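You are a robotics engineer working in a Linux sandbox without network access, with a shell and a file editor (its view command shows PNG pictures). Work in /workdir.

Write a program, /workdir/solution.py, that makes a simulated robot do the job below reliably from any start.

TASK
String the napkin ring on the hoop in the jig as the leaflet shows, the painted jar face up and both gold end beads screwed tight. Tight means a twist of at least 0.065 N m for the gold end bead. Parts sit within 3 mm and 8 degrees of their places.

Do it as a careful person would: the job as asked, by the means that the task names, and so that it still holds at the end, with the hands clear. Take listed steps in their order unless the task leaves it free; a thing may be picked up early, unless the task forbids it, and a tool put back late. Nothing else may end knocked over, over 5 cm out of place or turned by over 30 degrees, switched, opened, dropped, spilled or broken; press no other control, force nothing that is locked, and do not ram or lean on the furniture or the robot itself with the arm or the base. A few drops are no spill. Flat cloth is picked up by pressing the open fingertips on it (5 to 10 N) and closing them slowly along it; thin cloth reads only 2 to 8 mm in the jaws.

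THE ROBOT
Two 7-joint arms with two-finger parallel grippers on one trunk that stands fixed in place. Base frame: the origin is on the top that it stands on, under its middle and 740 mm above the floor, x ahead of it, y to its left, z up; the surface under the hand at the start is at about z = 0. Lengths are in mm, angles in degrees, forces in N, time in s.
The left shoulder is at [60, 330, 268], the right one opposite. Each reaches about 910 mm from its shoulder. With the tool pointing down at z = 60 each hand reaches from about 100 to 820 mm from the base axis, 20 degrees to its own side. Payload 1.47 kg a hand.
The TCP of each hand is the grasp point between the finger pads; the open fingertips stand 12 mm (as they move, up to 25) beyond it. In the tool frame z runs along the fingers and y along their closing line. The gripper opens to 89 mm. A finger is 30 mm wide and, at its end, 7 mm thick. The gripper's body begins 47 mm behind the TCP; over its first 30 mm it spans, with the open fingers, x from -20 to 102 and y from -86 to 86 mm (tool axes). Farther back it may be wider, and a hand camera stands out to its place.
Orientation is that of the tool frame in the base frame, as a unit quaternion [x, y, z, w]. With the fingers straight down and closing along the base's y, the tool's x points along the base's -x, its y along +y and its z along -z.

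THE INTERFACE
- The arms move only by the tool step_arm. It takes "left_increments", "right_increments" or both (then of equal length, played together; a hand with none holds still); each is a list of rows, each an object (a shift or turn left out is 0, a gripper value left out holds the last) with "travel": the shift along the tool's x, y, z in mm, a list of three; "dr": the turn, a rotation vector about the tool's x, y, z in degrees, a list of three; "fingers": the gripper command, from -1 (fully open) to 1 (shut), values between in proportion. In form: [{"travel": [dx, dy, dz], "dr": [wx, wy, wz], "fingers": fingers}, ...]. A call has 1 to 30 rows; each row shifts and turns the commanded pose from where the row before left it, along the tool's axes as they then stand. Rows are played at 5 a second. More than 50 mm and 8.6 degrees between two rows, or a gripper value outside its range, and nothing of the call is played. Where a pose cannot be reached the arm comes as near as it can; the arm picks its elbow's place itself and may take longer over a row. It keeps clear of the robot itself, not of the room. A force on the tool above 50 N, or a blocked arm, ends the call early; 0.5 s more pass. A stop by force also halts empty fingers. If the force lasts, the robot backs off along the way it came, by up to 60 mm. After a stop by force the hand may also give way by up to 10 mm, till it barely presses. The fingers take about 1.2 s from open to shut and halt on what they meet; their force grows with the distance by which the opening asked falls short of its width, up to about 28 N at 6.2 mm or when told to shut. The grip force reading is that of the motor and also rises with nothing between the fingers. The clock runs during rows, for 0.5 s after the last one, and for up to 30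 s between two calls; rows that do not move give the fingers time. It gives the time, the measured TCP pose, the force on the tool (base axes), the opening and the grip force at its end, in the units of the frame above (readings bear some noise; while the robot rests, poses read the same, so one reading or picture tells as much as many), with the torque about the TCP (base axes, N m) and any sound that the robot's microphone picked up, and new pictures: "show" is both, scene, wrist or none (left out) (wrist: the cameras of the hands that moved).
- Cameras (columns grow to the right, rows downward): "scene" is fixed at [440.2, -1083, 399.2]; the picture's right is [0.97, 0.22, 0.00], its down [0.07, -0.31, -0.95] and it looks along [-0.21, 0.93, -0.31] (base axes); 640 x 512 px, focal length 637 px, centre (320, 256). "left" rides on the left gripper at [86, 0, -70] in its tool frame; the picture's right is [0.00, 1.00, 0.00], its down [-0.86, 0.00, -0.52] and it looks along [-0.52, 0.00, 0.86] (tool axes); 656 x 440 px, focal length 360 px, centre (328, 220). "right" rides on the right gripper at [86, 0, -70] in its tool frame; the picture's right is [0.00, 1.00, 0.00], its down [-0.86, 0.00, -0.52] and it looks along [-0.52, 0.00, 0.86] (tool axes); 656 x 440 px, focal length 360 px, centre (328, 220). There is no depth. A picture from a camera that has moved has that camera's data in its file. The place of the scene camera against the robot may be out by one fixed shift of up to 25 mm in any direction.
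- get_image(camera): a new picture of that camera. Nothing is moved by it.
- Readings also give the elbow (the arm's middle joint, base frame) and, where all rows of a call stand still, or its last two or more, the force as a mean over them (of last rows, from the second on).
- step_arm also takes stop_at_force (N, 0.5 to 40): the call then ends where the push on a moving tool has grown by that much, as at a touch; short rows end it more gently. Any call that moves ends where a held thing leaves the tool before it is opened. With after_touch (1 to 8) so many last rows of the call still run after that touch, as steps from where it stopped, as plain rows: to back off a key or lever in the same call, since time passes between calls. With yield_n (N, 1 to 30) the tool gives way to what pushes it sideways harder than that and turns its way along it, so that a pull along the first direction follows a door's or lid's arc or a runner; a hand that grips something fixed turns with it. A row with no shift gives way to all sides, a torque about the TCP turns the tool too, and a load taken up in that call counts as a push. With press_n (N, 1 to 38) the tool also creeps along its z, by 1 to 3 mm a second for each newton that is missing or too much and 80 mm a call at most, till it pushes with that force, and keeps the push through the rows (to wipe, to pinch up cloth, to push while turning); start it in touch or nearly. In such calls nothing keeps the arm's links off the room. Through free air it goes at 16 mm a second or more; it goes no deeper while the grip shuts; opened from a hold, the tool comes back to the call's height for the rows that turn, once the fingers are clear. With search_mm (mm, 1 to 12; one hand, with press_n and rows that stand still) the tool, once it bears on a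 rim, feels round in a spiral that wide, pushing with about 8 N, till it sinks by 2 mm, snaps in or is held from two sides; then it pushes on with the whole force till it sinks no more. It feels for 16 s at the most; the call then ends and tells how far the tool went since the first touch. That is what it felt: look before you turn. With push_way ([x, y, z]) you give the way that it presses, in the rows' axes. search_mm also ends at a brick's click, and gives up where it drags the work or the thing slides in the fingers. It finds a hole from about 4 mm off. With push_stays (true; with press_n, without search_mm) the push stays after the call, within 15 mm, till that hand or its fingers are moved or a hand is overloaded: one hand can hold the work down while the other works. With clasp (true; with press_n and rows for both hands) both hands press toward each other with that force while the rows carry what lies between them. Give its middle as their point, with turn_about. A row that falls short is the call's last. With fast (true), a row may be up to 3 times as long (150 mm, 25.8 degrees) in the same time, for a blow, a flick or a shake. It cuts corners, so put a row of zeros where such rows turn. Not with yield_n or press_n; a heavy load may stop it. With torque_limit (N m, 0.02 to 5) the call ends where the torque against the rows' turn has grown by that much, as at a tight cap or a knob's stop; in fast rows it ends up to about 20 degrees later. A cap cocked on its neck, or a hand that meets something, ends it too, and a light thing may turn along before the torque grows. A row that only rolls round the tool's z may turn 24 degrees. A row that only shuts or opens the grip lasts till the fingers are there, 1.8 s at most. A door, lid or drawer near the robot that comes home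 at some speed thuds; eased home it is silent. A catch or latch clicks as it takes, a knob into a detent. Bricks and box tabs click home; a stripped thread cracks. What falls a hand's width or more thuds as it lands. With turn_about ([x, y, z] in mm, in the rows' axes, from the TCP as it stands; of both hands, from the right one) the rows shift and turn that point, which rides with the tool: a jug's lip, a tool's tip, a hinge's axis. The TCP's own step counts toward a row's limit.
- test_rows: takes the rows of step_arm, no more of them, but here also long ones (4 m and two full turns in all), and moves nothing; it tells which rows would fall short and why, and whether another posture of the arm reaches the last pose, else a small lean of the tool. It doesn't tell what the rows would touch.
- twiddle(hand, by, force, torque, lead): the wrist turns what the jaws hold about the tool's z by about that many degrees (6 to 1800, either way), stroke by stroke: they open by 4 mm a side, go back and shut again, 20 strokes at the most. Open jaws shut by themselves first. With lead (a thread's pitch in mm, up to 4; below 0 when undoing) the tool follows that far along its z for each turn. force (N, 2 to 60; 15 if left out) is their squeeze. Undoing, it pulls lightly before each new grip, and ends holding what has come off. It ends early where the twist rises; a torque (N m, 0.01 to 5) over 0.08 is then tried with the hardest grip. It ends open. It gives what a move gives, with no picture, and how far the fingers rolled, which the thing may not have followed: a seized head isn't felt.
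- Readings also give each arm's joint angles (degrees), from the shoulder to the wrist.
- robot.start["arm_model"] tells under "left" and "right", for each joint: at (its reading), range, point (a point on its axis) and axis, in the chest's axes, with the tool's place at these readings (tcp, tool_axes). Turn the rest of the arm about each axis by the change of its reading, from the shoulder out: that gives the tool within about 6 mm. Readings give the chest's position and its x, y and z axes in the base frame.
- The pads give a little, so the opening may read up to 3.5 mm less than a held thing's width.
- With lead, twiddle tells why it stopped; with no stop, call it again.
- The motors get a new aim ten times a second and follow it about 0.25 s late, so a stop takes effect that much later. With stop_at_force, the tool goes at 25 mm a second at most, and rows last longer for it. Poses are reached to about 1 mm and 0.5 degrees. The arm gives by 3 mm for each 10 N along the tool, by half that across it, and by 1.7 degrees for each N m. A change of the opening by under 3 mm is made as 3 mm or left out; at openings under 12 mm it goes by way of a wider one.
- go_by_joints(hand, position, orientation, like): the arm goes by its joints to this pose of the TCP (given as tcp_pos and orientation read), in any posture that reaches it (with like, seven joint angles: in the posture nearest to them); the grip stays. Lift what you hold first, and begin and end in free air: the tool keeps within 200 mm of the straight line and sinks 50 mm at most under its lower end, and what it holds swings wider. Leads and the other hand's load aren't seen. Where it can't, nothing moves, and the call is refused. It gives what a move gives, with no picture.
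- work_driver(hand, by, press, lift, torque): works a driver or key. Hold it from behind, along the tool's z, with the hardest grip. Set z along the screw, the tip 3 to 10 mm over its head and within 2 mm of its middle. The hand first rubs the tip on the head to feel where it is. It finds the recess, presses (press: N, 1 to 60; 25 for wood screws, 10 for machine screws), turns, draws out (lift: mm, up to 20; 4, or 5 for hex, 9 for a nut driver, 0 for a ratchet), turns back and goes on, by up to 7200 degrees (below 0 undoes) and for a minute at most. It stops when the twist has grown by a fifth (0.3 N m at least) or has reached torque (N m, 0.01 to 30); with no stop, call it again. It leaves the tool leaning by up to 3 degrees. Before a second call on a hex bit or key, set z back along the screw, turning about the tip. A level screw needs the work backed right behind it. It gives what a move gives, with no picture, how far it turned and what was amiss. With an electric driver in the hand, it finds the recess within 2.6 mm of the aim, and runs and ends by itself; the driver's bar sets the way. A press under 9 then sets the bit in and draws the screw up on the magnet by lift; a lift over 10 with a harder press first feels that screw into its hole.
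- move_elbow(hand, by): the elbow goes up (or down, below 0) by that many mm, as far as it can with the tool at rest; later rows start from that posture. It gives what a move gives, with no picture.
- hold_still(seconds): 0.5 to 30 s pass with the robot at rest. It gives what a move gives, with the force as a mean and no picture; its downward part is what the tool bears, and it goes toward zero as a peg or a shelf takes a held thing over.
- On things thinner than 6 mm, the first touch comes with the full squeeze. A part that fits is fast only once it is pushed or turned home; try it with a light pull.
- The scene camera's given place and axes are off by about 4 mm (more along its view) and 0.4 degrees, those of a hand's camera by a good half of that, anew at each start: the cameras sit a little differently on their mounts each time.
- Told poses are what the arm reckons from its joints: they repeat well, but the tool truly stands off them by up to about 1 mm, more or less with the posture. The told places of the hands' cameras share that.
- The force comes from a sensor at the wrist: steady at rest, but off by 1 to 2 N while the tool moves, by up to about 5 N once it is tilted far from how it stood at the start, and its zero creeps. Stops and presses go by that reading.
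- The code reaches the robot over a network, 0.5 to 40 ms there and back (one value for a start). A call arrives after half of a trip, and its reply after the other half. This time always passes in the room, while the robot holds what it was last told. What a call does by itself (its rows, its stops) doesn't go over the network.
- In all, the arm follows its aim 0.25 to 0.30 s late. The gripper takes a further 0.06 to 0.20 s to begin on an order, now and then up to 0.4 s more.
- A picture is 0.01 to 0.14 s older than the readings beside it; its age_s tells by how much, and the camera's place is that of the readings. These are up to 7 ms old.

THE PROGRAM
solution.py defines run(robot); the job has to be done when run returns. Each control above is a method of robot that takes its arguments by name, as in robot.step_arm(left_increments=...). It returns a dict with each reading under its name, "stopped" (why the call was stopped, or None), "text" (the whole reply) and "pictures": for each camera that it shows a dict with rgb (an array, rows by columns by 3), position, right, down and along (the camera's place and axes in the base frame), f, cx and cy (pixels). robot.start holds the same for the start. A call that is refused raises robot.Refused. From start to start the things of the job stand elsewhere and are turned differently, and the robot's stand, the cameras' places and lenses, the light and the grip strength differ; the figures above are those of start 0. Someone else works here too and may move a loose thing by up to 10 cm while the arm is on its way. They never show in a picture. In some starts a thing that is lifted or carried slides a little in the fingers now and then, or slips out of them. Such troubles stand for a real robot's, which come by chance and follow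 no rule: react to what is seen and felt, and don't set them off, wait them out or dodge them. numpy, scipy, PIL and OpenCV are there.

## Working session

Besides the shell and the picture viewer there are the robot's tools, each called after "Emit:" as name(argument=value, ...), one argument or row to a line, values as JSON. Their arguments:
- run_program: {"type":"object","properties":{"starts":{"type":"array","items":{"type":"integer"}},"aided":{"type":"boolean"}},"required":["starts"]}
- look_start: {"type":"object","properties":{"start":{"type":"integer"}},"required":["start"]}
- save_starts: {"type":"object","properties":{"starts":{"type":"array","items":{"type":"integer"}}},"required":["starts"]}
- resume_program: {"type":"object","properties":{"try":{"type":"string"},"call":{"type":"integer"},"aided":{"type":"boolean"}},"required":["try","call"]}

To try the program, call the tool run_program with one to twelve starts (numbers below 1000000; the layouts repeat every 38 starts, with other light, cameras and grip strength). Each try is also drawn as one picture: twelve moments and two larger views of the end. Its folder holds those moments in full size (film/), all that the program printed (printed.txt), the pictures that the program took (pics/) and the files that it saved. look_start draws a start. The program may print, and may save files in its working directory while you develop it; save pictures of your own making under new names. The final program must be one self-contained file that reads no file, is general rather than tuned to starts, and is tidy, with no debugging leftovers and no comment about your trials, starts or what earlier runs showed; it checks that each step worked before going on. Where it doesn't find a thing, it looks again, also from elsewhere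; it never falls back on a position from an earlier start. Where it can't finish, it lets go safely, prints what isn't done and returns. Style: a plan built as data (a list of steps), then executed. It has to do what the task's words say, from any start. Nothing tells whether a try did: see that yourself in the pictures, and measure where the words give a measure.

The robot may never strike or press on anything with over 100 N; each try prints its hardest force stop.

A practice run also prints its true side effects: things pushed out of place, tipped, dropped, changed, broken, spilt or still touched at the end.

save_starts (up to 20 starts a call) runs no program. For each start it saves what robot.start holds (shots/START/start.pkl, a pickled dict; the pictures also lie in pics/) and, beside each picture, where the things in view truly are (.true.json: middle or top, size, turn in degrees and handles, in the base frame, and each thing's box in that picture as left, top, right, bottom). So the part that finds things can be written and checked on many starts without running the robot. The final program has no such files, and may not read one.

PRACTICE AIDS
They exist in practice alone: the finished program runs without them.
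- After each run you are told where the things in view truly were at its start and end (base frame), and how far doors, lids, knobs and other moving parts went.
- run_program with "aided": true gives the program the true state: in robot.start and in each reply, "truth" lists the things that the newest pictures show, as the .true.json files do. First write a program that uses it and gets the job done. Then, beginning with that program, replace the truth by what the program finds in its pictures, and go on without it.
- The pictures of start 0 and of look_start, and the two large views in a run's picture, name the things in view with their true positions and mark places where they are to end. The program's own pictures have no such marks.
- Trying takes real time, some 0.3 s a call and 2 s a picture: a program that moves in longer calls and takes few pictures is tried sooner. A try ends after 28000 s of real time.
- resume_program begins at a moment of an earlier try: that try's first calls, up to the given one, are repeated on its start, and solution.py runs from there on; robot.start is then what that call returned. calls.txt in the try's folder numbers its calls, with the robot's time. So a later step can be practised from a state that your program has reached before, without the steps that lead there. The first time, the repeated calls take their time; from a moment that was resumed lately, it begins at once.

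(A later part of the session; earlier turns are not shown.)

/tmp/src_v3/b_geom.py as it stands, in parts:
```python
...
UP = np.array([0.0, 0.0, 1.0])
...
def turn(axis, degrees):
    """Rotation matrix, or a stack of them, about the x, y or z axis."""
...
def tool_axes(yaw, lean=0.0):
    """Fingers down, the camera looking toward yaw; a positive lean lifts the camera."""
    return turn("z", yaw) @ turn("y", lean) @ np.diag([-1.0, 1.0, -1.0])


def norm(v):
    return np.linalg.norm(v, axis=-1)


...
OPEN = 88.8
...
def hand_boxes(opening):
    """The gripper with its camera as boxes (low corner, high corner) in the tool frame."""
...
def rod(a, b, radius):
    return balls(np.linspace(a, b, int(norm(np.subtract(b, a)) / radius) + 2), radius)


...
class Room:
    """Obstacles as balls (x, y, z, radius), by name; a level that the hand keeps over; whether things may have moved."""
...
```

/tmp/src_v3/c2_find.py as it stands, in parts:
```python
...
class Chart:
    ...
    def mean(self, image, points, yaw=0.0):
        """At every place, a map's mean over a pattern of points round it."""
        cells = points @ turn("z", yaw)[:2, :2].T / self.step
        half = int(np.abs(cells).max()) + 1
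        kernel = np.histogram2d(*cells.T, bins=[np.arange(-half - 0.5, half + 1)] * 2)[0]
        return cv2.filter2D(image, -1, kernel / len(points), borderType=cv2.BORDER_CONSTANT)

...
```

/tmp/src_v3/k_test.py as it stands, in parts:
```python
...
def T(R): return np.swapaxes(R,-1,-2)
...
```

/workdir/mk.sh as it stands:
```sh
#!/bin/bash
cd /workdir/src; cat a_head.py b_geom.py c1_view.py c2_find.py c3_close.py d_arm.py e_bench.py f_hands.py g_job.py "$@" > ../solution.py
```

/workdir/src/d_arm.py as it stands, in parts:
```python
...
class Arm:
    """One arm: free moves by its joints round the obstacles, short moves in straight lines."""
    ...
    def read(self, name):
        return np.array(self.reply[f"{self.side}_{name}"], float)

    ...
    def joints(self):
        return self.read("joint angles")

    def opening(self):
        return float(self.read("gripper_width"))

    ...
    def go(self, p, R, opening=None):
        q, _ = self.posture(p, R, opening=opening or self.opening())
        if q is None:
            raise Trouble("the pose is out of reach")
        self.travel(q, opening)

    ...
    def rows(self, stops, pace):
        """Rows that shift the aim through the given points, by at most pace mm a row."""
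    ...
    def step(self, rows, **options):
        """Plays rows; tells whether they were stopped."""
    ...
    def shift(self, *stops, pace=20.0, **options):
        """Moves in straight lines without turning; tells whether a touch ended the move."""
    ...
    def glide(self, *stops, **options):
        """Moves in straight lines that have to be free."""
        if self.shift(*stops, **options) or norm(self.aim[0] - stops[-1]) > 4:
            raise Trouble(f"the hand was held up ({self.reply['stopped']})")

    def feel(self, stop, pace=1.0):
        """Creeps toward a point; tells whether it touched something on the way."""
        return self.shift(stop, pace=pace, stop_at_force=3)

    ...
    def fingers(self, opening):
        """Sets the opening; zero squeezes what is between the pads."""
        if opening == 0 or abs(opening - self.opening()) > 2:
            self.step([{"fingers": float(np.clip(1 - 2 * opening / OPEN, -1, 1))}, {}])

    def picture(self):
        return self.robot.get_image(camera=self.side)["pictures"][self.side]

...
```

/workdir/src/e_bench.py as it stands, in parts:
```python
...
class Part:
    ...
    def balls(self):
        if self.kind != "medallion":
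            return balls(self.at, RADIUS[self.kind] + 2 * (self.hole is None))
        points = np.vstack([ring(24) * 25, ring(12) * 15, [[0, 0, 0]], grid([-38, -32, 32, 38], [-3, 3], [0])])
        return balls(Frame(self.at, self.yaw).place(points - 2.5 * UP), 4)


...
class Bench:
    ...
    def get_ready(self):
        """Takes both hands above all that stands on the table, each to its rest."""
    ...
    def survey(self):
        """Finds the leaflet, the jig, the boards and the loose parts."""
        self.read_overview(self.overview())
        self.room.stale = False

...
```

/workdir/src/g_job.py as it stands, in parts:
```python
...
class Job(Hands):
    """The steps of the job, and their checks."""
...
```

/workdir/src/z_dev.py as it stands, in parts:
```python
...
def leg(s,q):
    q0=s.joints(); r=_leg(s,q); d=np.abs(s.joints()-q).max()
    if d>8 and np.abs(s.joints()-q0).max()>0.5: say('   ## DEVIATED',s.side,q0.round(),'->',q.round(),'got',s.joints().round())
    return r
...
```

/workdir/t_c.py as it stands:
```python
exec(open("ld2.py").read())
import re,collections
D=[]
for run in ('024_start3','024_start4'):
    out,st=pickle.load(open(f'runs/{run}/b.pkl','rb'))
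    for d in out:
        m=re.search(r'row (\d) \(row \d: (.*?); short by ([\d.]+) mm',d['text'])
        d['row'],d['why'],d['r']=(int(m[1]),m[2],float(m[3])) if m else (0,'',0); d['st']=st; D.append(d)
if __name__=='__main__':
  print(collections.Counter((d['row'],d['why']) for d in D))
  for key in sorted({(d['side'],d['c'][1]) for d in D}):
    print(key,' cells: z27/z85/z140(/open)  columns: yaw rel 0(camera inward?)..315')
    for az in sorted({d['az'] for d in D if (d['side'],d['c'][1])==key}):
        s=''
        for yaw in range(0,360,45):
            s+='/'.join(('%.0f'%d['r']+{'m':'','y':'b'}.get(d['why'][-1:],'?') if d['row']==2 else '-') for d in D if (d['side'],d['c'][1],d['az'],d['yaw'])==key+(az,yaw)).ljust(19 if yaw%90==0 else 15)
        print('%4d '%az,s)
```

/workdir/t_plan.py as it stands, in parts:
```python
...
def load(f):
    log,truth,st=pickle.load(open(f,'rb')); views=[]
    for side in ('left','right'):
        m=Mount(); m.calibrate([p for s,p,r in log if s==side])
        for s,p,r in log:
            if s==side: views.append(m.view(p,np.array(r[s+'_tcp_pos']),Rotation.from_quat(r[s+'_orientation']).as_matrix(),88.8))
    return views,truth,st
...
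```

View /workdir/v/e.png

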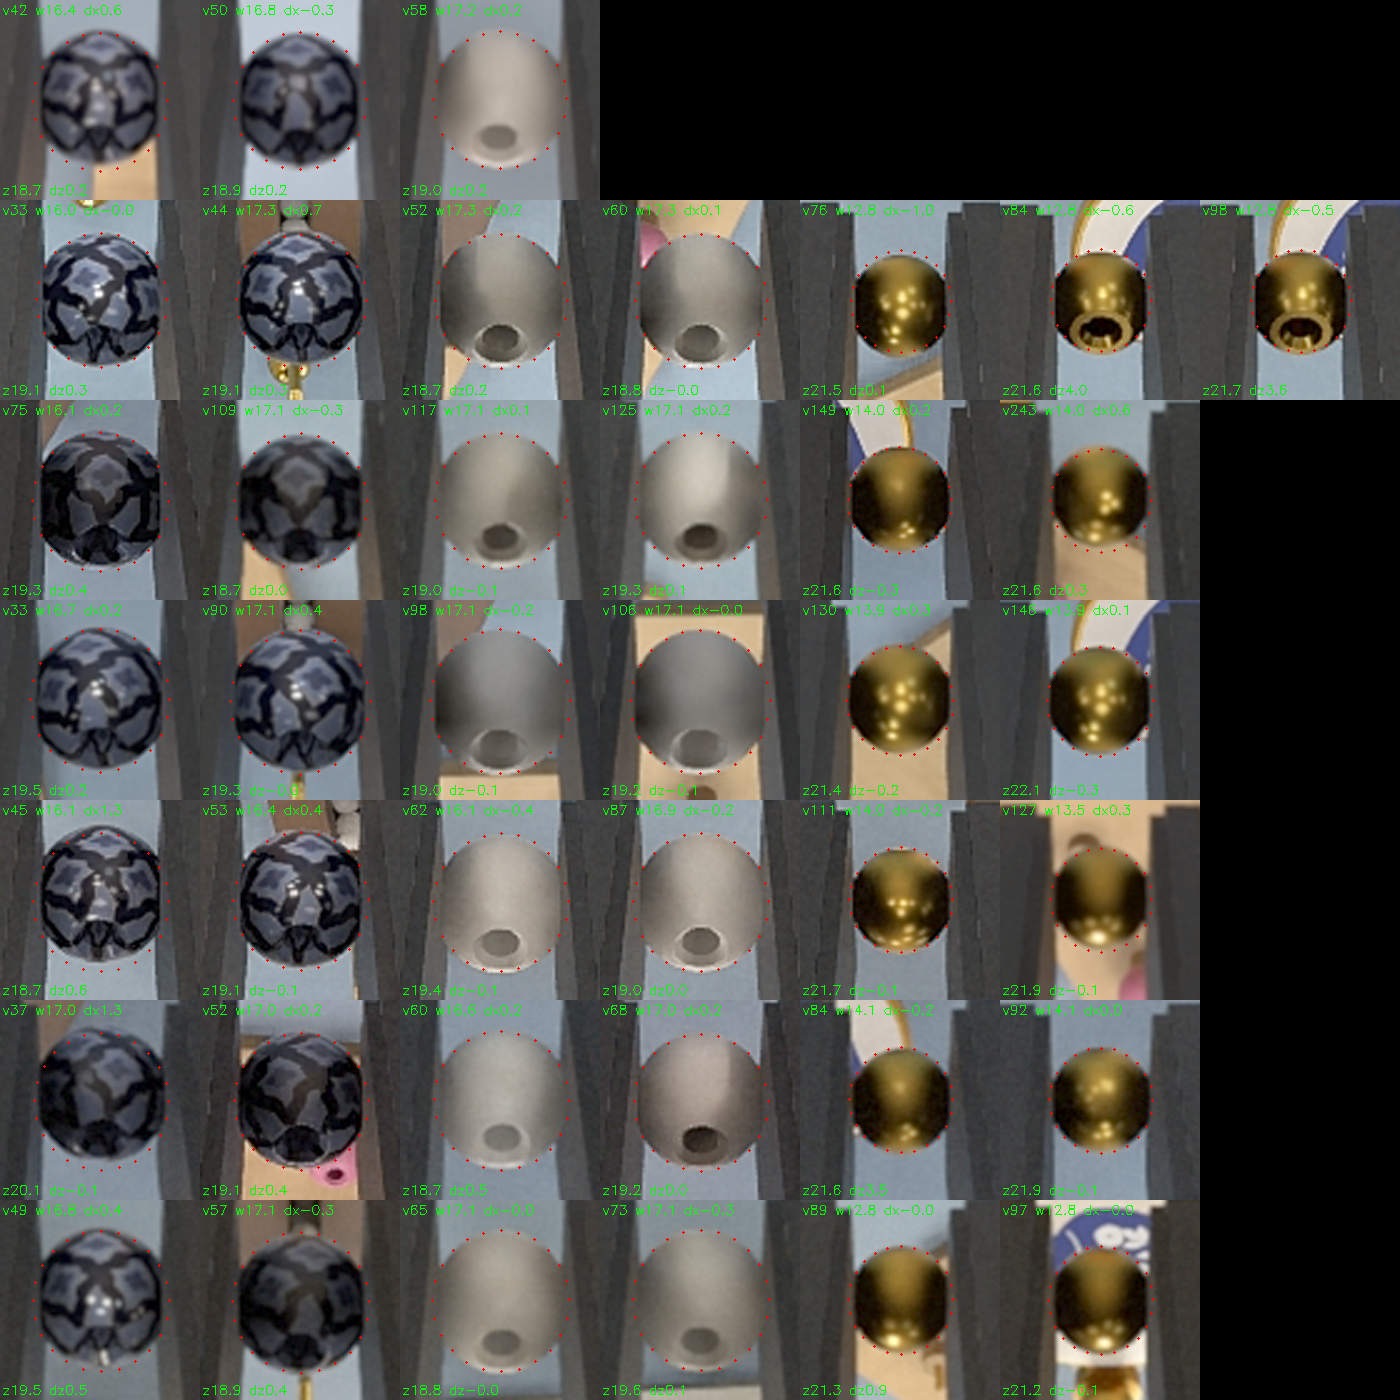

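```bash
cd /workdir && cat > src/x8.py <<'EOF'

def run(robot):
    room=Room(); arm=Arm(robot,'left',room); pics=[]
    p0=arm.aim[0].copy()
    for ask in (0,11,13.5,15.5,0):
        arm.step([{"fingers": float(np.clip(1 - 2 * ask / OPEN, -1, 1))}, {}])
        arm.glide(p0+12*UP,pace=6)
        s=''
        for k in range(3):
            for i in range(7):
                arm.reply=robot.hold_still(seconds=0.5+0.37*i); s+=' %.1f/%.0f'%(arm.opening(),arm.read('finger_force'))
            pics.append(arm.picture()['rgb'][230:340,273:383])
        print(ask,s,arm.reply['t'])
        arm.feel(p0-UP,pace=0.8); arm.fingers(30); arm.glide(p0)
    cv2.imwrite('g.png',cv2.resize(np.vstack([np.hstack(pics[i::3]) for i in range(3)])[:,:,::-1],None,fx=2.5,fy=2.5))
EOF
./mk.sh x8.py
```

```text
(no output)
```

Emit:
resume_program(
  try="029_start63",
  call=447,
  aided=true,
)

```text
start 63: the program ran to its end; ended at 989 s after 145 calls; force stops 0; side effects: none; picture: runs/030_start63/film.png
truly, at the start (base frame, mm): white bead middle [125.0, -204.0, 8.0], turned -45.0 degrees; blue bead middle [147.0, -250.0, 8.0], turned -114.0 degrees; blue bead middle [124.0, -46.0, 8.0], turned -66.0 degrees; white bead middle [223.0, -199.0, 8.0], turned 134.0 degrees; jar medallion middle [339.0, -398.0, 22.0], turned -52.0 degrees; gold end bead middle [204.0, -309.0, 6.0], turned 48.0 degrees; gold end bead middle [440.0, -482.0, 6.0], turned 19.0 degrees; napkin ring leaflet middle [490.0, -162.0, 133.0], turned -34.0 degrees; medallion board middle [318.0, -414.0, 10.0], turned -52.0 degrees; brass hoop middle [237.0, -279.0, 46.0], turned -45.0 degrees
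truly, at the end (base frame, mm): white bead middle [350.0, 168.0, 8.0], turned -23.0 degrees; blue bead middle [261.0, -305.0, 46.0], turned -6.0 degrees; blue bead middle [212.0, -255.0, 46.0], turned -47.0 degrees; white bead middle [263.0, -304.0, 63.0], turned 50.0 degrees; jar medallion middle [339.0, -398.0, 22.0], turned -52.0 degrees; gold end bead middle [440.0, -482.0, 6.0], turned 19.0 degrees; napkin ring leaflet middle [490.0, -162.0, 133.0], turned -34.0 degrees; pink bead middle [74.0, -134.0, 22.0], turned -52.0 degrees; bead board middle [54.0, -151.0, 12.0], turned -52.0 degrees
0  16.0/28 16.0/27 16.0/28 16.0/28 16.0/28 16.0/27 16.0/28 16.0/28 16.0/28 16.0/28 16.0/28 16.0/28 16.0/28 16.0/28 16.0/28 16.0/28 16.0/28 16.0/28 16.0/28 16.0/28 16.0/28 767.0
11  16.0/17 16.0/17 16.0/17 16.0/16 16.0/17 16.0/16 16.0/16 16.0/18 16.0/17 16.0/17 16.0/17 16.0/17 16.0/17 16.0/17 16.0/17 16.0/16 16.0/17 16.0/17 16.0/17 16.0/17 16.0/17 821.2
13.5  16.0/16 16.0/16 16.0/16 16.0/16 16.0/17 16.0/17 16.0/17 16.0/16 16.0/16 16.0/17 16.0/17 16.0/16 16.0/16 16.0/16 16.0/16 16.0/16 16.0/16 16.0/16 16.0/16 16.0/17 16.0/17 874.9
15.5  16.0/2 16.0/1 16.0/1 16.0/1 16.0/2 16.0/1 16.0/1 16.0/2 16.0/2 16.0/1 16.0/2 16.0/1 16.0/1 16.0/1 16.0/2 16.0/1 16.0/2 16.0/2 16.0/1 16.0/2 16.0/1 928.7
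0  16.0/28 16.0/27 16.0/28 16.0/28 16.0/28 16.0/28 16.0/28 16.0/28 16.0/28 16.0/28 16.0/28 16.0/28 16.0/28 16.0/28 16.0/28 16.0/28 16.0/28 16.0/28 16.0/27 16.0/28 16.0/27 982.8
```

View /workdir/runs/030_start63/g.png

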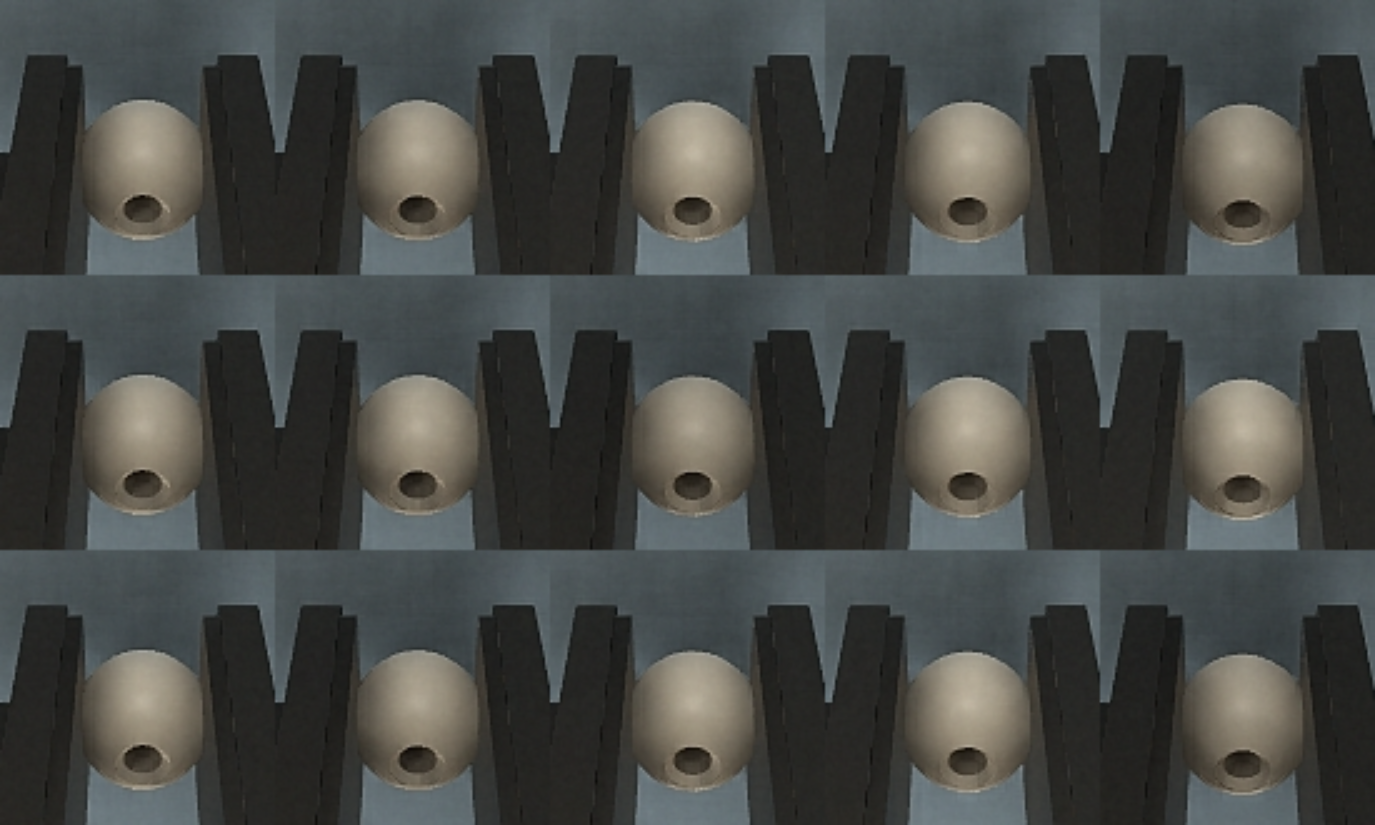

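```bash
cd /workdir && python - <<'EOF'
import pickle,numpy as np
np.set_printoptions(suppress=True,linewidth=200,precision=1)
M=pickle.load(open('runs/029_start63/moves.pkl','rb'))
L=[(t,k,r) for t,k,r in M if 715<t<748]
for t,k,r in L: print(t,np.round(k['position']),np.round(k['like']),r['left_gripper_width'])
legs=[k['like'] for t,k,r in L if 724<t<734]
open('src/x8.py','w').write(f'''
LEGS={legs}
def run(robot):
    room=Room(); arm=Arm(robot,'left',room); pics=[]
    p0=arm.aim[0].copy()
    for ask in (0,13.5,0,13.5):
        arm.step([{{"fingers": float(np.clip(1 - 2 * ask / OPEN, -1, 1))}}, {{}}]); s=''; row=[]
        def note():
            row.append(arm.picture()['rgb'][230:350,293:363]); return ' %.1f'%arm.opening()
        s+=note(); arm.shift(p0+18*UP,p0+58*UP,pace=8); s+=note(); q0=arm.joints()
        try:
            for q in LEGS+LEGS[-2::-1]+[q0]: arm.leg(np.array(q)); s+=note()
        except Trouble as e: print(e); pics.append(np.hstack((row+[row[0]*0]*12)[:12])); break
        print(ask,s,arm.reply['t']); pics.append(np.hstack((row+[row[0]*0]*12)[:12]))
        arm.glide(p0+10*UP); arm.feel(p0-6*UP,pace=0.8); arm.fingers(30); arm.glide(p0)
    cv2.imwrite('g.png',cv2.resize(np.vstack(pics)[:,:,::-1],None,fx=2,fy=2))
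''')
EOF
./mk.sh x8.py
```

```text
726.2 [396. 105. 272.] [ 32. -22.   2. 134.   0.  57.  32.] 16.0
727.5 [343.  89. 471.] [ 32. -32.   7. 113.   1.  79.  35.] 16.0
729.5 [204. 129. 624.] [ 32. -43.  11.  92.   2. 100.  37.] 16.0
731.7 [286. -73. 435.] [ 55. -14.   5. 102.   1.  76.  67.] 16.0
733.2 [ 184. -180.  139.] [ 77.  16.  -1. 112.   0.  52.  96.] 16.0
739.5 [ 258. -114.  238.] [ 72.   3.  -5. 112.  -3.  65. 132.] 16.0
741.0 [253.  37. 267.] [ 69. -25. -11. 134.  -5.  71. 169.] 16.0
743.0 [288.  78. 268.] [ 59. -29.  -8. 138.  -7.  68. 104.] 16.0
745.1 [316. 122. 268.] [ 48. -34.  -4. 143. -10.  66.  39.] 16.0
746.9 [338. 169. 267.] [ 38. -39.  -1. 147. -12.  63. -26.] 0.0
```

Emit:
resume_program(
  try="029_start63",
  call=447,
  aided=true,
)

```text
start 63: the program ran to its end; ended at 832 s after 112 calls; force stops 0; side effects: none; picture: runs/031_start63/film.png
truly, at the start (base frame, mm): white bead middle [125.0, -204.0, 8.0], turned -45.0 degrees; blue bead middle [147.0, -250.0, 8.0], turned -114.0 degrees; blue bead middle [124.0, -46.0, 8.0], turned -66.0 degrees; white bead middle [223.0, -199.0, 8.0], turned 134.0 degrees; jar medallion middle [339.0, -398.0, 22.0], turned -52.0 degrees; gold end bead middle [204.0, -309.0, 6.0], turned 48.0 degrees; gold end bead middle [440.0, -482.0, 6.0], turned 19.0 degrees; napkin ring leaflet middle [490.0, -162.0, 133.0], turned -34.0 degrees; medallion board middle [318.0, -414.0, 10.0], turned -52.0 degrees; brass hoop middle [237.0, -279.0, 46.0], turned -45.0 degrees
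truly, at the end (base frame, mm): white bead middle [350.0, 168.0, 8.0], turned -22.0 degrees; blue bead middle [261.0, -305.0, 46.0], turned -6.0 degrees; blue bead middle [212.0, -255.0, 46.0], turned -47.0 degrees; white bead middle [263.0, -304.0, 63.0], turned 50.0 degrees; jar medallion middle [339.0, -398.0, 22.0], turned -52.0 degrees; gold end bead middle [227.0, 78.0, 6.0], turned -177.0 degrees; gold end bead middle [440.0, -482.0, 6.0], turned 19.0 degrees; napkin ring leaflet middle [490.0, -162.0, 133.0], turned -34.0 degrees; pink bead middle [74.0, -134.0, 22.0], turned -52.0 degrees; bead board middle [54.0, -151.0, 12.0], turned -52.0 degrees
0  16.0 16.0 16.0 16.0 16.0 16.0 16.0 16.0 16.0 16.0 16.0 16.0 741.6
13.5  16.0 16.0 16.0 16.0 16.0 16.0 16.0 16.0 16.0 16.0 16.0 16.0 769.9
0  16.0 16.0 16.0 16.0 16.0 16.0 16.0 16.0 16.0 16.0 16.0 16.0 796.4
13.5  16.0 16.0 16.0 16.0 16.0 16.0 16.0 16.0 16.0 16.0 16.0 16.0 823.6
```

View /workdir/runs/031_start63/g.png

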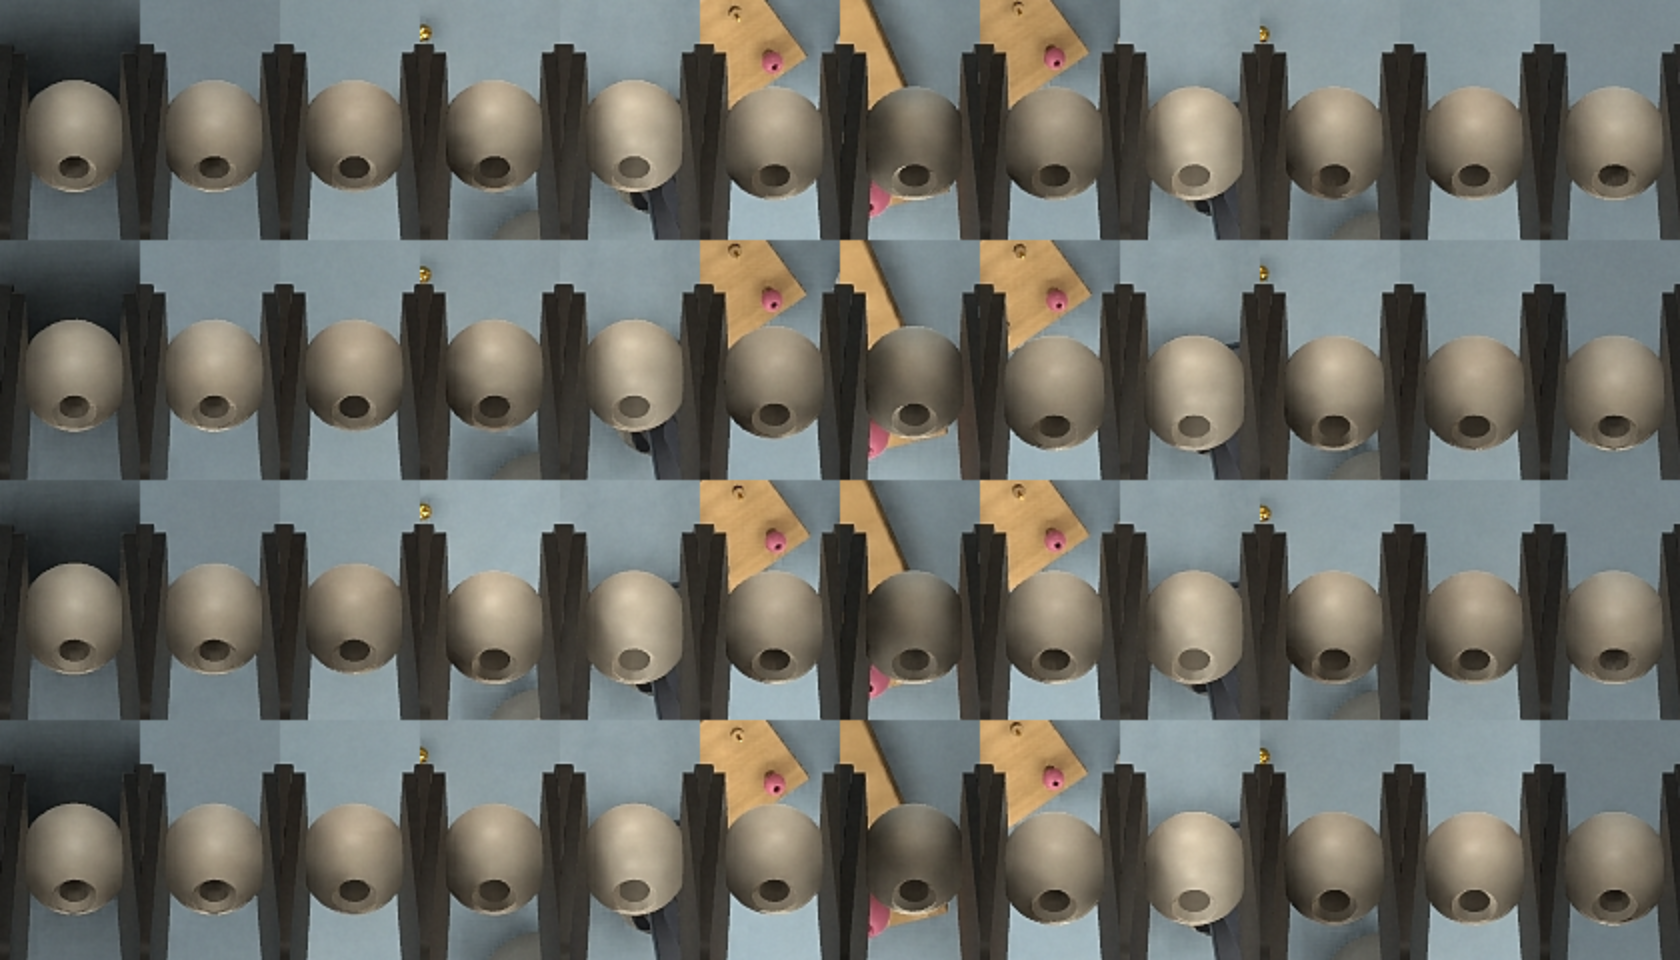

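```bash
cd /workdir; python t_c.py | head -40; grep -h "short by" runs/029_start68/dev.txt | head -2; sed -n '183,186p' runs/029_start68/calls.txt
```

```text
Counter({(2, "the arm would meet the robot's body"): 413, (2, 'the arm would meet the other arm'): 125, (2, 'joint 2, 4 at its end (1 is at the shoulder)'): 78, (0, ''): 24, (2, 'joint 4, 7 at its end (1 is at the shoulder)'): 11, (2, 'joint 1, 5 at its end (1 is at the shoulder)'): 1})
('left', np.float64(-330.0))  cells: z27/z85/z140(/open)  columns: yaw rel 0(camera inward?)..315
  60  179/181/227/181    179/181/190    179/186/198/186    179/181/183    179/181/191/181    180/183/185    180/183/184/183    179/183/184    
  90  175b/188/190/188   160/188/190    160/188/190/188    -/188/190      -/187/188/187                     160/188/190/188    -/188/190      
('left', np.float64(0.0))  cells: z27/z85/z140(/open)  columns: yaw rel 0(camera inward?)..315
 -30  132b/113b/99b/113b 85b/61b/42b    99b/79b/65b/95b    85b/61b/43b    73b/59b/48b/59b    85b/61b/42b    99b/79b/65b/95b    85b/61b/49b    
   0  129b/110b/95b/110b 85b/59b/43b    99b/77b/64b/94b    85b/61b/42b    73b/58b/43b/58b    85b/61b/42b    99b/77b/64b/92b    85b/61b/43b    
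  30  132b/113b/99b/113b 85b/61b/49b    99b/79b/65b/95b    85b/61b/42b    73b/59b/47b/59b    85b/61b/43b    101b/79b/67b/95b   85b/61b/42b    
  60  -/118b/104b/118b   -/65b/58b      -/82b/70b/99b      -/61b/55b      -/67b/55b/67b                     -/82b/70b/99b      -/61b/58b      
  90  164?/128b/111b/128b                                                                                                                     
('left', np.float64(330.0))  cells: z27/z85/z140(/open)  columns: yaw rel 0(camera inward?)..315
-120  206b/195b/168b/195b200b/151?/125b 206b/151?/136b/158b206b/151?/123b 206b/151?/129b/151?               206b/151?/136b/158b206b/163?/125b 
 -90  206b/206b/168b/206b-/151?/125b    183b/151?/136b/154b               185b/151?/129b/151?-/151?/129b    185b/151?/136b/154b206b/163?/125b 
 -60  206b/206b/168b/206b183b/151?/125b 183b/151?/136b/151?183b/151?/123b 183b/151?/129b/151?185b/151?/129b 185b/151?/136b/151?206b/163?/125b 
 -30  206b/204b/168b/204b183b/151?/125b 181b/151?/136b/157b183b/151?/123b 183b/151?/129b/151?183b/151?/120b 183b/151?/136b/157b206b/163?/125b 
   0  206b/203b/168b/203b181b/150?/125b 185b/150?/136b/160b181b/150?/123b 185b/150?/130b/150?183b/150?/129b 183b/150?/136b/160b206b/163?/125b 
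  30  206b/206b/168b/206b183b/150?/125b 185b/150?/136b/160b183b/150?/125b 183b/150?/130b/150?183b/150?/120b 183b/150?/136b/160b206b/163?/125b 
('right', np.float64(-330.0))  cells: z27/z85/z140(/open)  columns: yaw rel 0(camera inward?)..315
 -30  185b/179b/169b/179b206b/163?/125b 183b/151?/136b/160b183b/151?/120b 183b/151?/129b/151?183b/151?/125b 185b/151?/136b/160b183b/151?/125b 
   0  181b/179b/169b/179b206b/163?/125b 183b/151?/136b/160b183b/151?/129b 183b/151?/130b/151?185b/151?/123b 185b/151?/136b/160b183b/151?/125b 
  60  206b/206b/168b/206b206b/163?/125b 183b/151?/136b/151?185b/151?/129b 183b/151?/129b/151?183b/151?/123b 183b/151?/136b/151?183b/151?/125b 
  90  206b/206b/168b/206b206b/163?/125b 185b/151?/136b/154b-/151?/129b    185b/151?/129b/151?               183b/151?/136b/152?-/151?/125b    
 120  206b/194b/168b/194b206b/163?/125b 206b/151?/136b/157b               206b/151?/129b/151?206b/151?/123b 206b/151?/136b/157b200b/151?/125b 
('right', np.float64(0.0))  cells: z27/z85/z140(/open)  columns: yaw rel 0(camera inward?)..315
 -60  -/118b/104b/118b   -/61b/56b      -/82b/70b/99b                     -/67b/56b/67b      -/61b/55b      -/82b/70b/99b      -/65b/58b      
 -30  132b/113b/99b/113b 85b/61b/42b    101b/79b/67b/95b   85b/61b/43b    73b/61b/47b/61b    86b/61b/42b    101b/79b/67b/95b   85b/61b/49b    
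   0  129b/110b/97b/110b 85b/61b/45b    101b/79b/64b/94b   85b/61b/42b    73b/58b/43b/58b    85b/61b/42b    99b/79b/64b/94b    85b/61b/45b    
  30  132b/113b/100b/113b85b/61b/49b    101b/79b/67b/95b   85b/61b/42b    73b/61b/48b/61b    85b/61b/43b    99b/79b/65b/95b    85b/61b/42b    
('right', np.float64(330.0))  cells: z27/z85/z140(/open)  columns: yaw rel 0(camera inward?)..315
 -90  175b/188/190/188   -/188/190      158/188/190/188                   -/187/188/187      -/188/190      160/188/190/188    158/188/190    
 -60  179/183/227/183    179/183/185    180/183/184/183    180/183/187    179/183/191/183    179/183/184    179/186/199/186    179/183/190    
 -30  179b/176/229/176   172/172/188    171/172/183/172    175/173/181    173/173/191/173    173/173/187    173/186/181/186    172/177/184    
  289 #184        ## step_arm None ["left hand out of reach, approached as far as the arm can: row 4 (row 4: the arm would meet the robot's body; short by 6.0 mm and 0.0 degrees)"]
  289 #185        ## step_arm None ["left hand out of reach, approached as far as the arm can: row 1 (row 1: the arm would meet the robot's body; short by 5.0 mm and 0.0 degrees)"]
183 285.9 s get_image
184 288.6 s step_arm
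185 289.4 s step_arm
186 291.5 s step_arm
```

```bash
cd /workdir && cat > src/x9.py <<'EOF'

import time,pickle,re
def rows_to(pose,poses):
    p,R=pose; rows=[]
    for q,S in poses:
        rows.append({'travel':((q-p)@R).tolist(),'dr':Rotation.from_matrix(R.T@S).as_rotvec(degrees=True).tolist()}); p,R=q,S
    return rows
def run(robot):
    j=Job(robot); j.get_ready(); j.survey(); L,Rt=j.arms; out=[]; c3=np.array([60,-330,0.])
    for arm,azs in ((L,(15,45,75)),(Rt,(-45,-15,15,45,75))):
        for az in azs:
            u=turn('z',az)[:,0]
            for yaw,lean in ((180,0),(180,-25),(180,-45),(150,-25),(210,-25),(-45,70),(45,70),(0,50),(90,0),(90,50)):
                R=tool_axes(az+yaw,lean); p=c3+u*190+130*UP
                try: arm.go(p,R,30)
                except Trouble as e: continue
                at=np.array([0,0,19.1]) if lean==0 else np.array([10.5 if lean<0 else -10.5,0,20.8])
                for z in (8,26,50,80):
                    a=c3+u*150+z*UP-R@at
                    r=robot.test_rows(**{arm.side+'_increments':rows_to(arm.aim,[(a,R),(a-u*100,R)])})
                    out.append(dict(side=arm.side,az=az,yaw=yaw,lean=lean,z=z,q=arm.joints(),text=r['text']))
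    pickle.dump((out,robot.start),open('b.pkl','wb')); print(len(out))
EOF
./mk.sh x9.py
```

```text
(no output)
```

Emit:
run_program(
  starts=[3],
  aided=true,
)

```text
start 3: the program ran to its end; ended at 437 s after 491 calls; force stops 0; side effects: none; picture: runs/032_start3/film.png
truly, at the start (base frame, mm): white bead middle [727.0, 196.0, 8.0], turned 91.0 degrees; blue bead middle [611.0, 155.0, 16.0], turned -79.0 degrees; blue bead middle [786.0, -25.0, 8.0], turned -137.0 degrees; white bead middle [588.0, 3.0, 8.0], turned 148.0 degrees; jar medallion middle [398.0, 38.0, 22.0], turned -180.0 degrees; gold end bead middle [399.0, 162.0, 6.0], turned 0.0 degrees; gold end bead middle [330.0, 4.0, 6.0], turned 62.0 degrees; napkin ring leaflet middle [518.0, -188.0, 133.0], turned 162.0 degrees; medallion board middle [398.0, 65.0, 10.0], turned -180.0 degrees; pink bead middle [578.0, 188.0, 22.0], turned -154.0 degrees; brass hoop middle [535.0, 80.0, 46.0], turned 180.0 degrees; pink bead middle [645.0, 164.0, 22.0], turned -154.0 degrees; bead board middle [634.0, 187.0, 12.0], turned -154.0 degrees
truly, at the end (base frame, mm): white bead middle [727.0, 196.0, 8.0], turned 91.0 degrees; blue bead middle [611.0, 155.0, 16.0], turned -79.0 degrees; blue bead middle [786.0, -25.0, 8.0], turned -137.0 degrees; white bead middle [588.0, 3.0, 8.0], turned 148.0 degrees; jar medallion middle [398.0, 38.0, 22.0], turned -180.0 degrees; gold end bead middle [399.0, 162.0, 6.0], turned 0.0 degrees; gold end bead middle [330.0, 4.0, 6.0], turned 62.0 degrees; medallion board middle [398.0, 65.0, 10.0], turned -180.0 degrees; napkin ring leaflet middle [518.0, -188.0, 133.0], turned 162.0 degrees
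216
```

```bash
cd /workdir && cat > t_m.py <<'EOF'
exec(open("ld2.py").read())
import re
out,st=pickle.load(open('runs/032_start3/b.pkl','rb'))
for d in out:
    m=re.search(r'row (\d) \(row \d: (.*?); short by ([\d.]+) mm',d['text'])
    d['row'],d['why'],d['r']=(int(m[1]),m[2],50+float(m[3])) if m else (0,'',0)
if __name__=='__main__':
  for key in sorted({(d['yaw'],d['lean']) for d in out}):
    s=''
    for k2 in sorted({(d['side'],d['az']) for d in out}):
        s+='/'.join(('%.0f'%d['r']+{'m':'o','y':''}.get(d['why'][-1:],'j') if d['row']==2 else '-') for d in out if (d['yaw'],d['lean'])==key and (d['side'],d['az'])==k2).ljust(21)
    print('%4d %3d '%key,s)
  print(sorted({(d['side'],d['az']) for d in out}))
EOF
python t_m.py
```

```text
 -45  70                                            94/97/97/92          98/100/100/95        105/108/108/103      105/108/108/105                           92/95/95/92          
   0  50                                            83/93/93/86          90/100/100/93        93/103/103/97                                                  82/92/92/126         
  45  70                       100/102/102/97                            102/103/103/100                                                97/102/102/97                             
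  90   0  -/-/-/-              146/145/134/134o     138/138/130/130o     -/-/-/140j           -/-/-/141j           -/-/-/141j           -/-/-/141j           -/-/-/141j           
  90  50  135/135/120/119                                                140/140/129/129                           134/134/120/119      123/123/115/115      128/128/123/123      
 150 -25  110/117/117/122o                          97/104/104/104       103j/108/110/110     107/115/115/115      108/117/117/117                           103j/104/104/104     
 180 -45                                            84/94/94/87          91/102/102/95        95/105/105/98                                                  83/94/94/88          
 180 -25  100/108/108/116o                          89/97/97/97          97j/105/105/105      100j/108/108/108     100j/108/108/108                          97j/97j/97/97        
 180   0  -/-/-/-              123/123/124/124o     119/119/125o/125o    -/-/-/141j           -/-/-/141j           -/-/-/141j           -/-/-/141j           -/-/-/141j           
 210 -25                       101/110/110/110                           104j/111/111/111     108/115/115/117                           103j/110/110/110     103j/100/100/101     
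[('left', 15), ('left', 45), ('left', 75), ('right', -45), ('right', -15), ('right', 15), ('right', 45), ('right', 75)]
```

```bash
cd /workdir && cat > t_n.py <<'EOF'
src=open('t_m.py').read(); exec(src[:src.index("if __name__")])
from scipy.optimize import least_squares
D=[d for d in out if d['row']==2 and d['why'].endswith('body')]; c3=np.array([60,-330,0.]); P=[]
for d in D:
    u=turn('z',d['az'])[:,0]; R=tool_axes(d['az']+d['yaw'],d['lean']); lean=d['lean']
    at=np.array([0,0,19.1]) if lean==0 else np.array([10.5 if lean<0 else -10.5,0,20.8]); P.append((c3+u*d['r']+d['z']*UP-R@at,R))
def gaps(x,p,R):
    cl=np.vstack([balls(np.linspace(c3+[x[0],0,x[1]],c3+[x[0],0,x[2]],20),x[3]),rod(c3+120*UP,c3+200*UP,x[6])])
    B=np.vstack([hand_boxes(30),[[(-x[4],-22,x[5]-10),(x[4],22,x[5])]]])
    m,h=B.mean(1),(B[:,1]-B[:,0])/2; l=(cl[:,:3]-p)@R
    return (norm(np.maximum(np.abs(l[:,None]-m)-h,0)).min(1)-cl[:,3]).min()
f=lambda x:[gaps(x,p,R) for p,R in P]
r=least_squares(f,[15,35,60,75,22,30,70],loss='soft_l1'); print(r.x)
g=np.array(f(r.x)); 
for key in sorted({(d['yaw'],d['lean']) for d in D}): print(key,np.round([v for v,d in zip(g,D) if (d['yaw'],d['lean'])==key]))
print('plain'); 
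f2=lambda x:f([x[0],x[1],x[2],x[3],1,0,72]); r=least_squares(f2,[15,35,60,80],loss='soft_l1'); print(r.x); g=np.array(f2(r.x))
for key in sorted({(d['yaw'],d['lean']) for d in D}): print(key,np.round([v for v,d in zip(g,D) if (d['yaw'],d['lean'])==key]))
EOF
python t_n.py
```

```text
[15.84 52.59 72.45 68.36 16.62 24.1  64.88]
(-45, 70) [ 1.  1.  1.  1. -0. -1. -2. -0.  1.  1.  1.  2.  0.  0. -0.  3. -1. -1. -1.  1.]
(0, 50) [-4.  1.  1. -1. -4.  1.  0. -1. -5. -0. -1. -1. -5.  0. -0. 37.]
(45, 70) [ 2.  0.  0.  2.  1. -1. -1.  1. -1.  0.  0.  2.]
(90, 0) [ 5.  5. -1.  5.  5.  2.]
(90, 50) [-4. -3. -9. -1.  0.  1. -5.  6. -5. -4. -9. -1. -7. -7. -6. -5.  5.  5.  3.  3.]
(150, -25) [ 1.  2. -0. -3.  1. -1.  1. -0. -1.  1.  0.  1. -1.  1. -1.  2. -0.  2.  1. -1.  1.]
(180, -45) [-4.  1.  0. -2. -4.  2.  1. -1. -4.  1. -0. -2. -5.  1.  0. -1.]
(180, -25) [ 0.  1. -2.  0.  1. -1.  0.  2. -1.  1.  1. -2.  0.  1. -2.  0. -1.  0.]
(180, 0) [-1.  3.  4. -1. -1.]
(210, -25) [ 0.  2. -1.  1.  1. -2.  0. -1.  0. -2.  2.  2. -1.  1.  0. -2.  0.]
plain
[16.14 51.63 71.4  68.78]
(-45, 70) [ 0.  0.  0. -2. -1. -2. -2. -0.  0.  0.  0.  1. -0. -1. -1.  2. -1. -2. -2. -2.]
(0, 50) [-6.  1.  0. -4. -4.  1.  0. -2. -4.  0. -0. -1. -7.  0. -1. 35.]
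(45, 70) [ 1. -0. -0.  1.  1. -1. -2.  1. -2. -0. -0.  1.]
(90, 0) [ 5.  4. -1.  4.  4. -3.]
(90, 50) [ -4.  -4.  -9.  -8.  -0.   0.  -5.   1.  -5.  -5.  -9.  -8.  -8.  -7. -11. -12.   5.   5.  -4.  -5.]
(150, -25) [ 0.  2.  0. -3.  0. -1.  1.  0. -0.  1. -1.  1. -1.  1. -2.  2.  0.  2.  0. -1.  1.]
(180, -45) [-3.  1.  0. -3. -3.  2.  1. -2. -3.  1.  1. -2. -4.  1.  0. -2.]
(180, -25) [ 1.  2. -0.  1.  2. -1.  1.  3.  0.  2.  2. -0.  1.  2. -0.  1. -1.  1.]
(180, 0) [-4. -4. -3. -8. -8.]
(210, -25) [ 0.  2. -0.  1. -0. -2.  0. -2.  0. -2.  2.  2. -0.  1.  1. -2.  1.]
```

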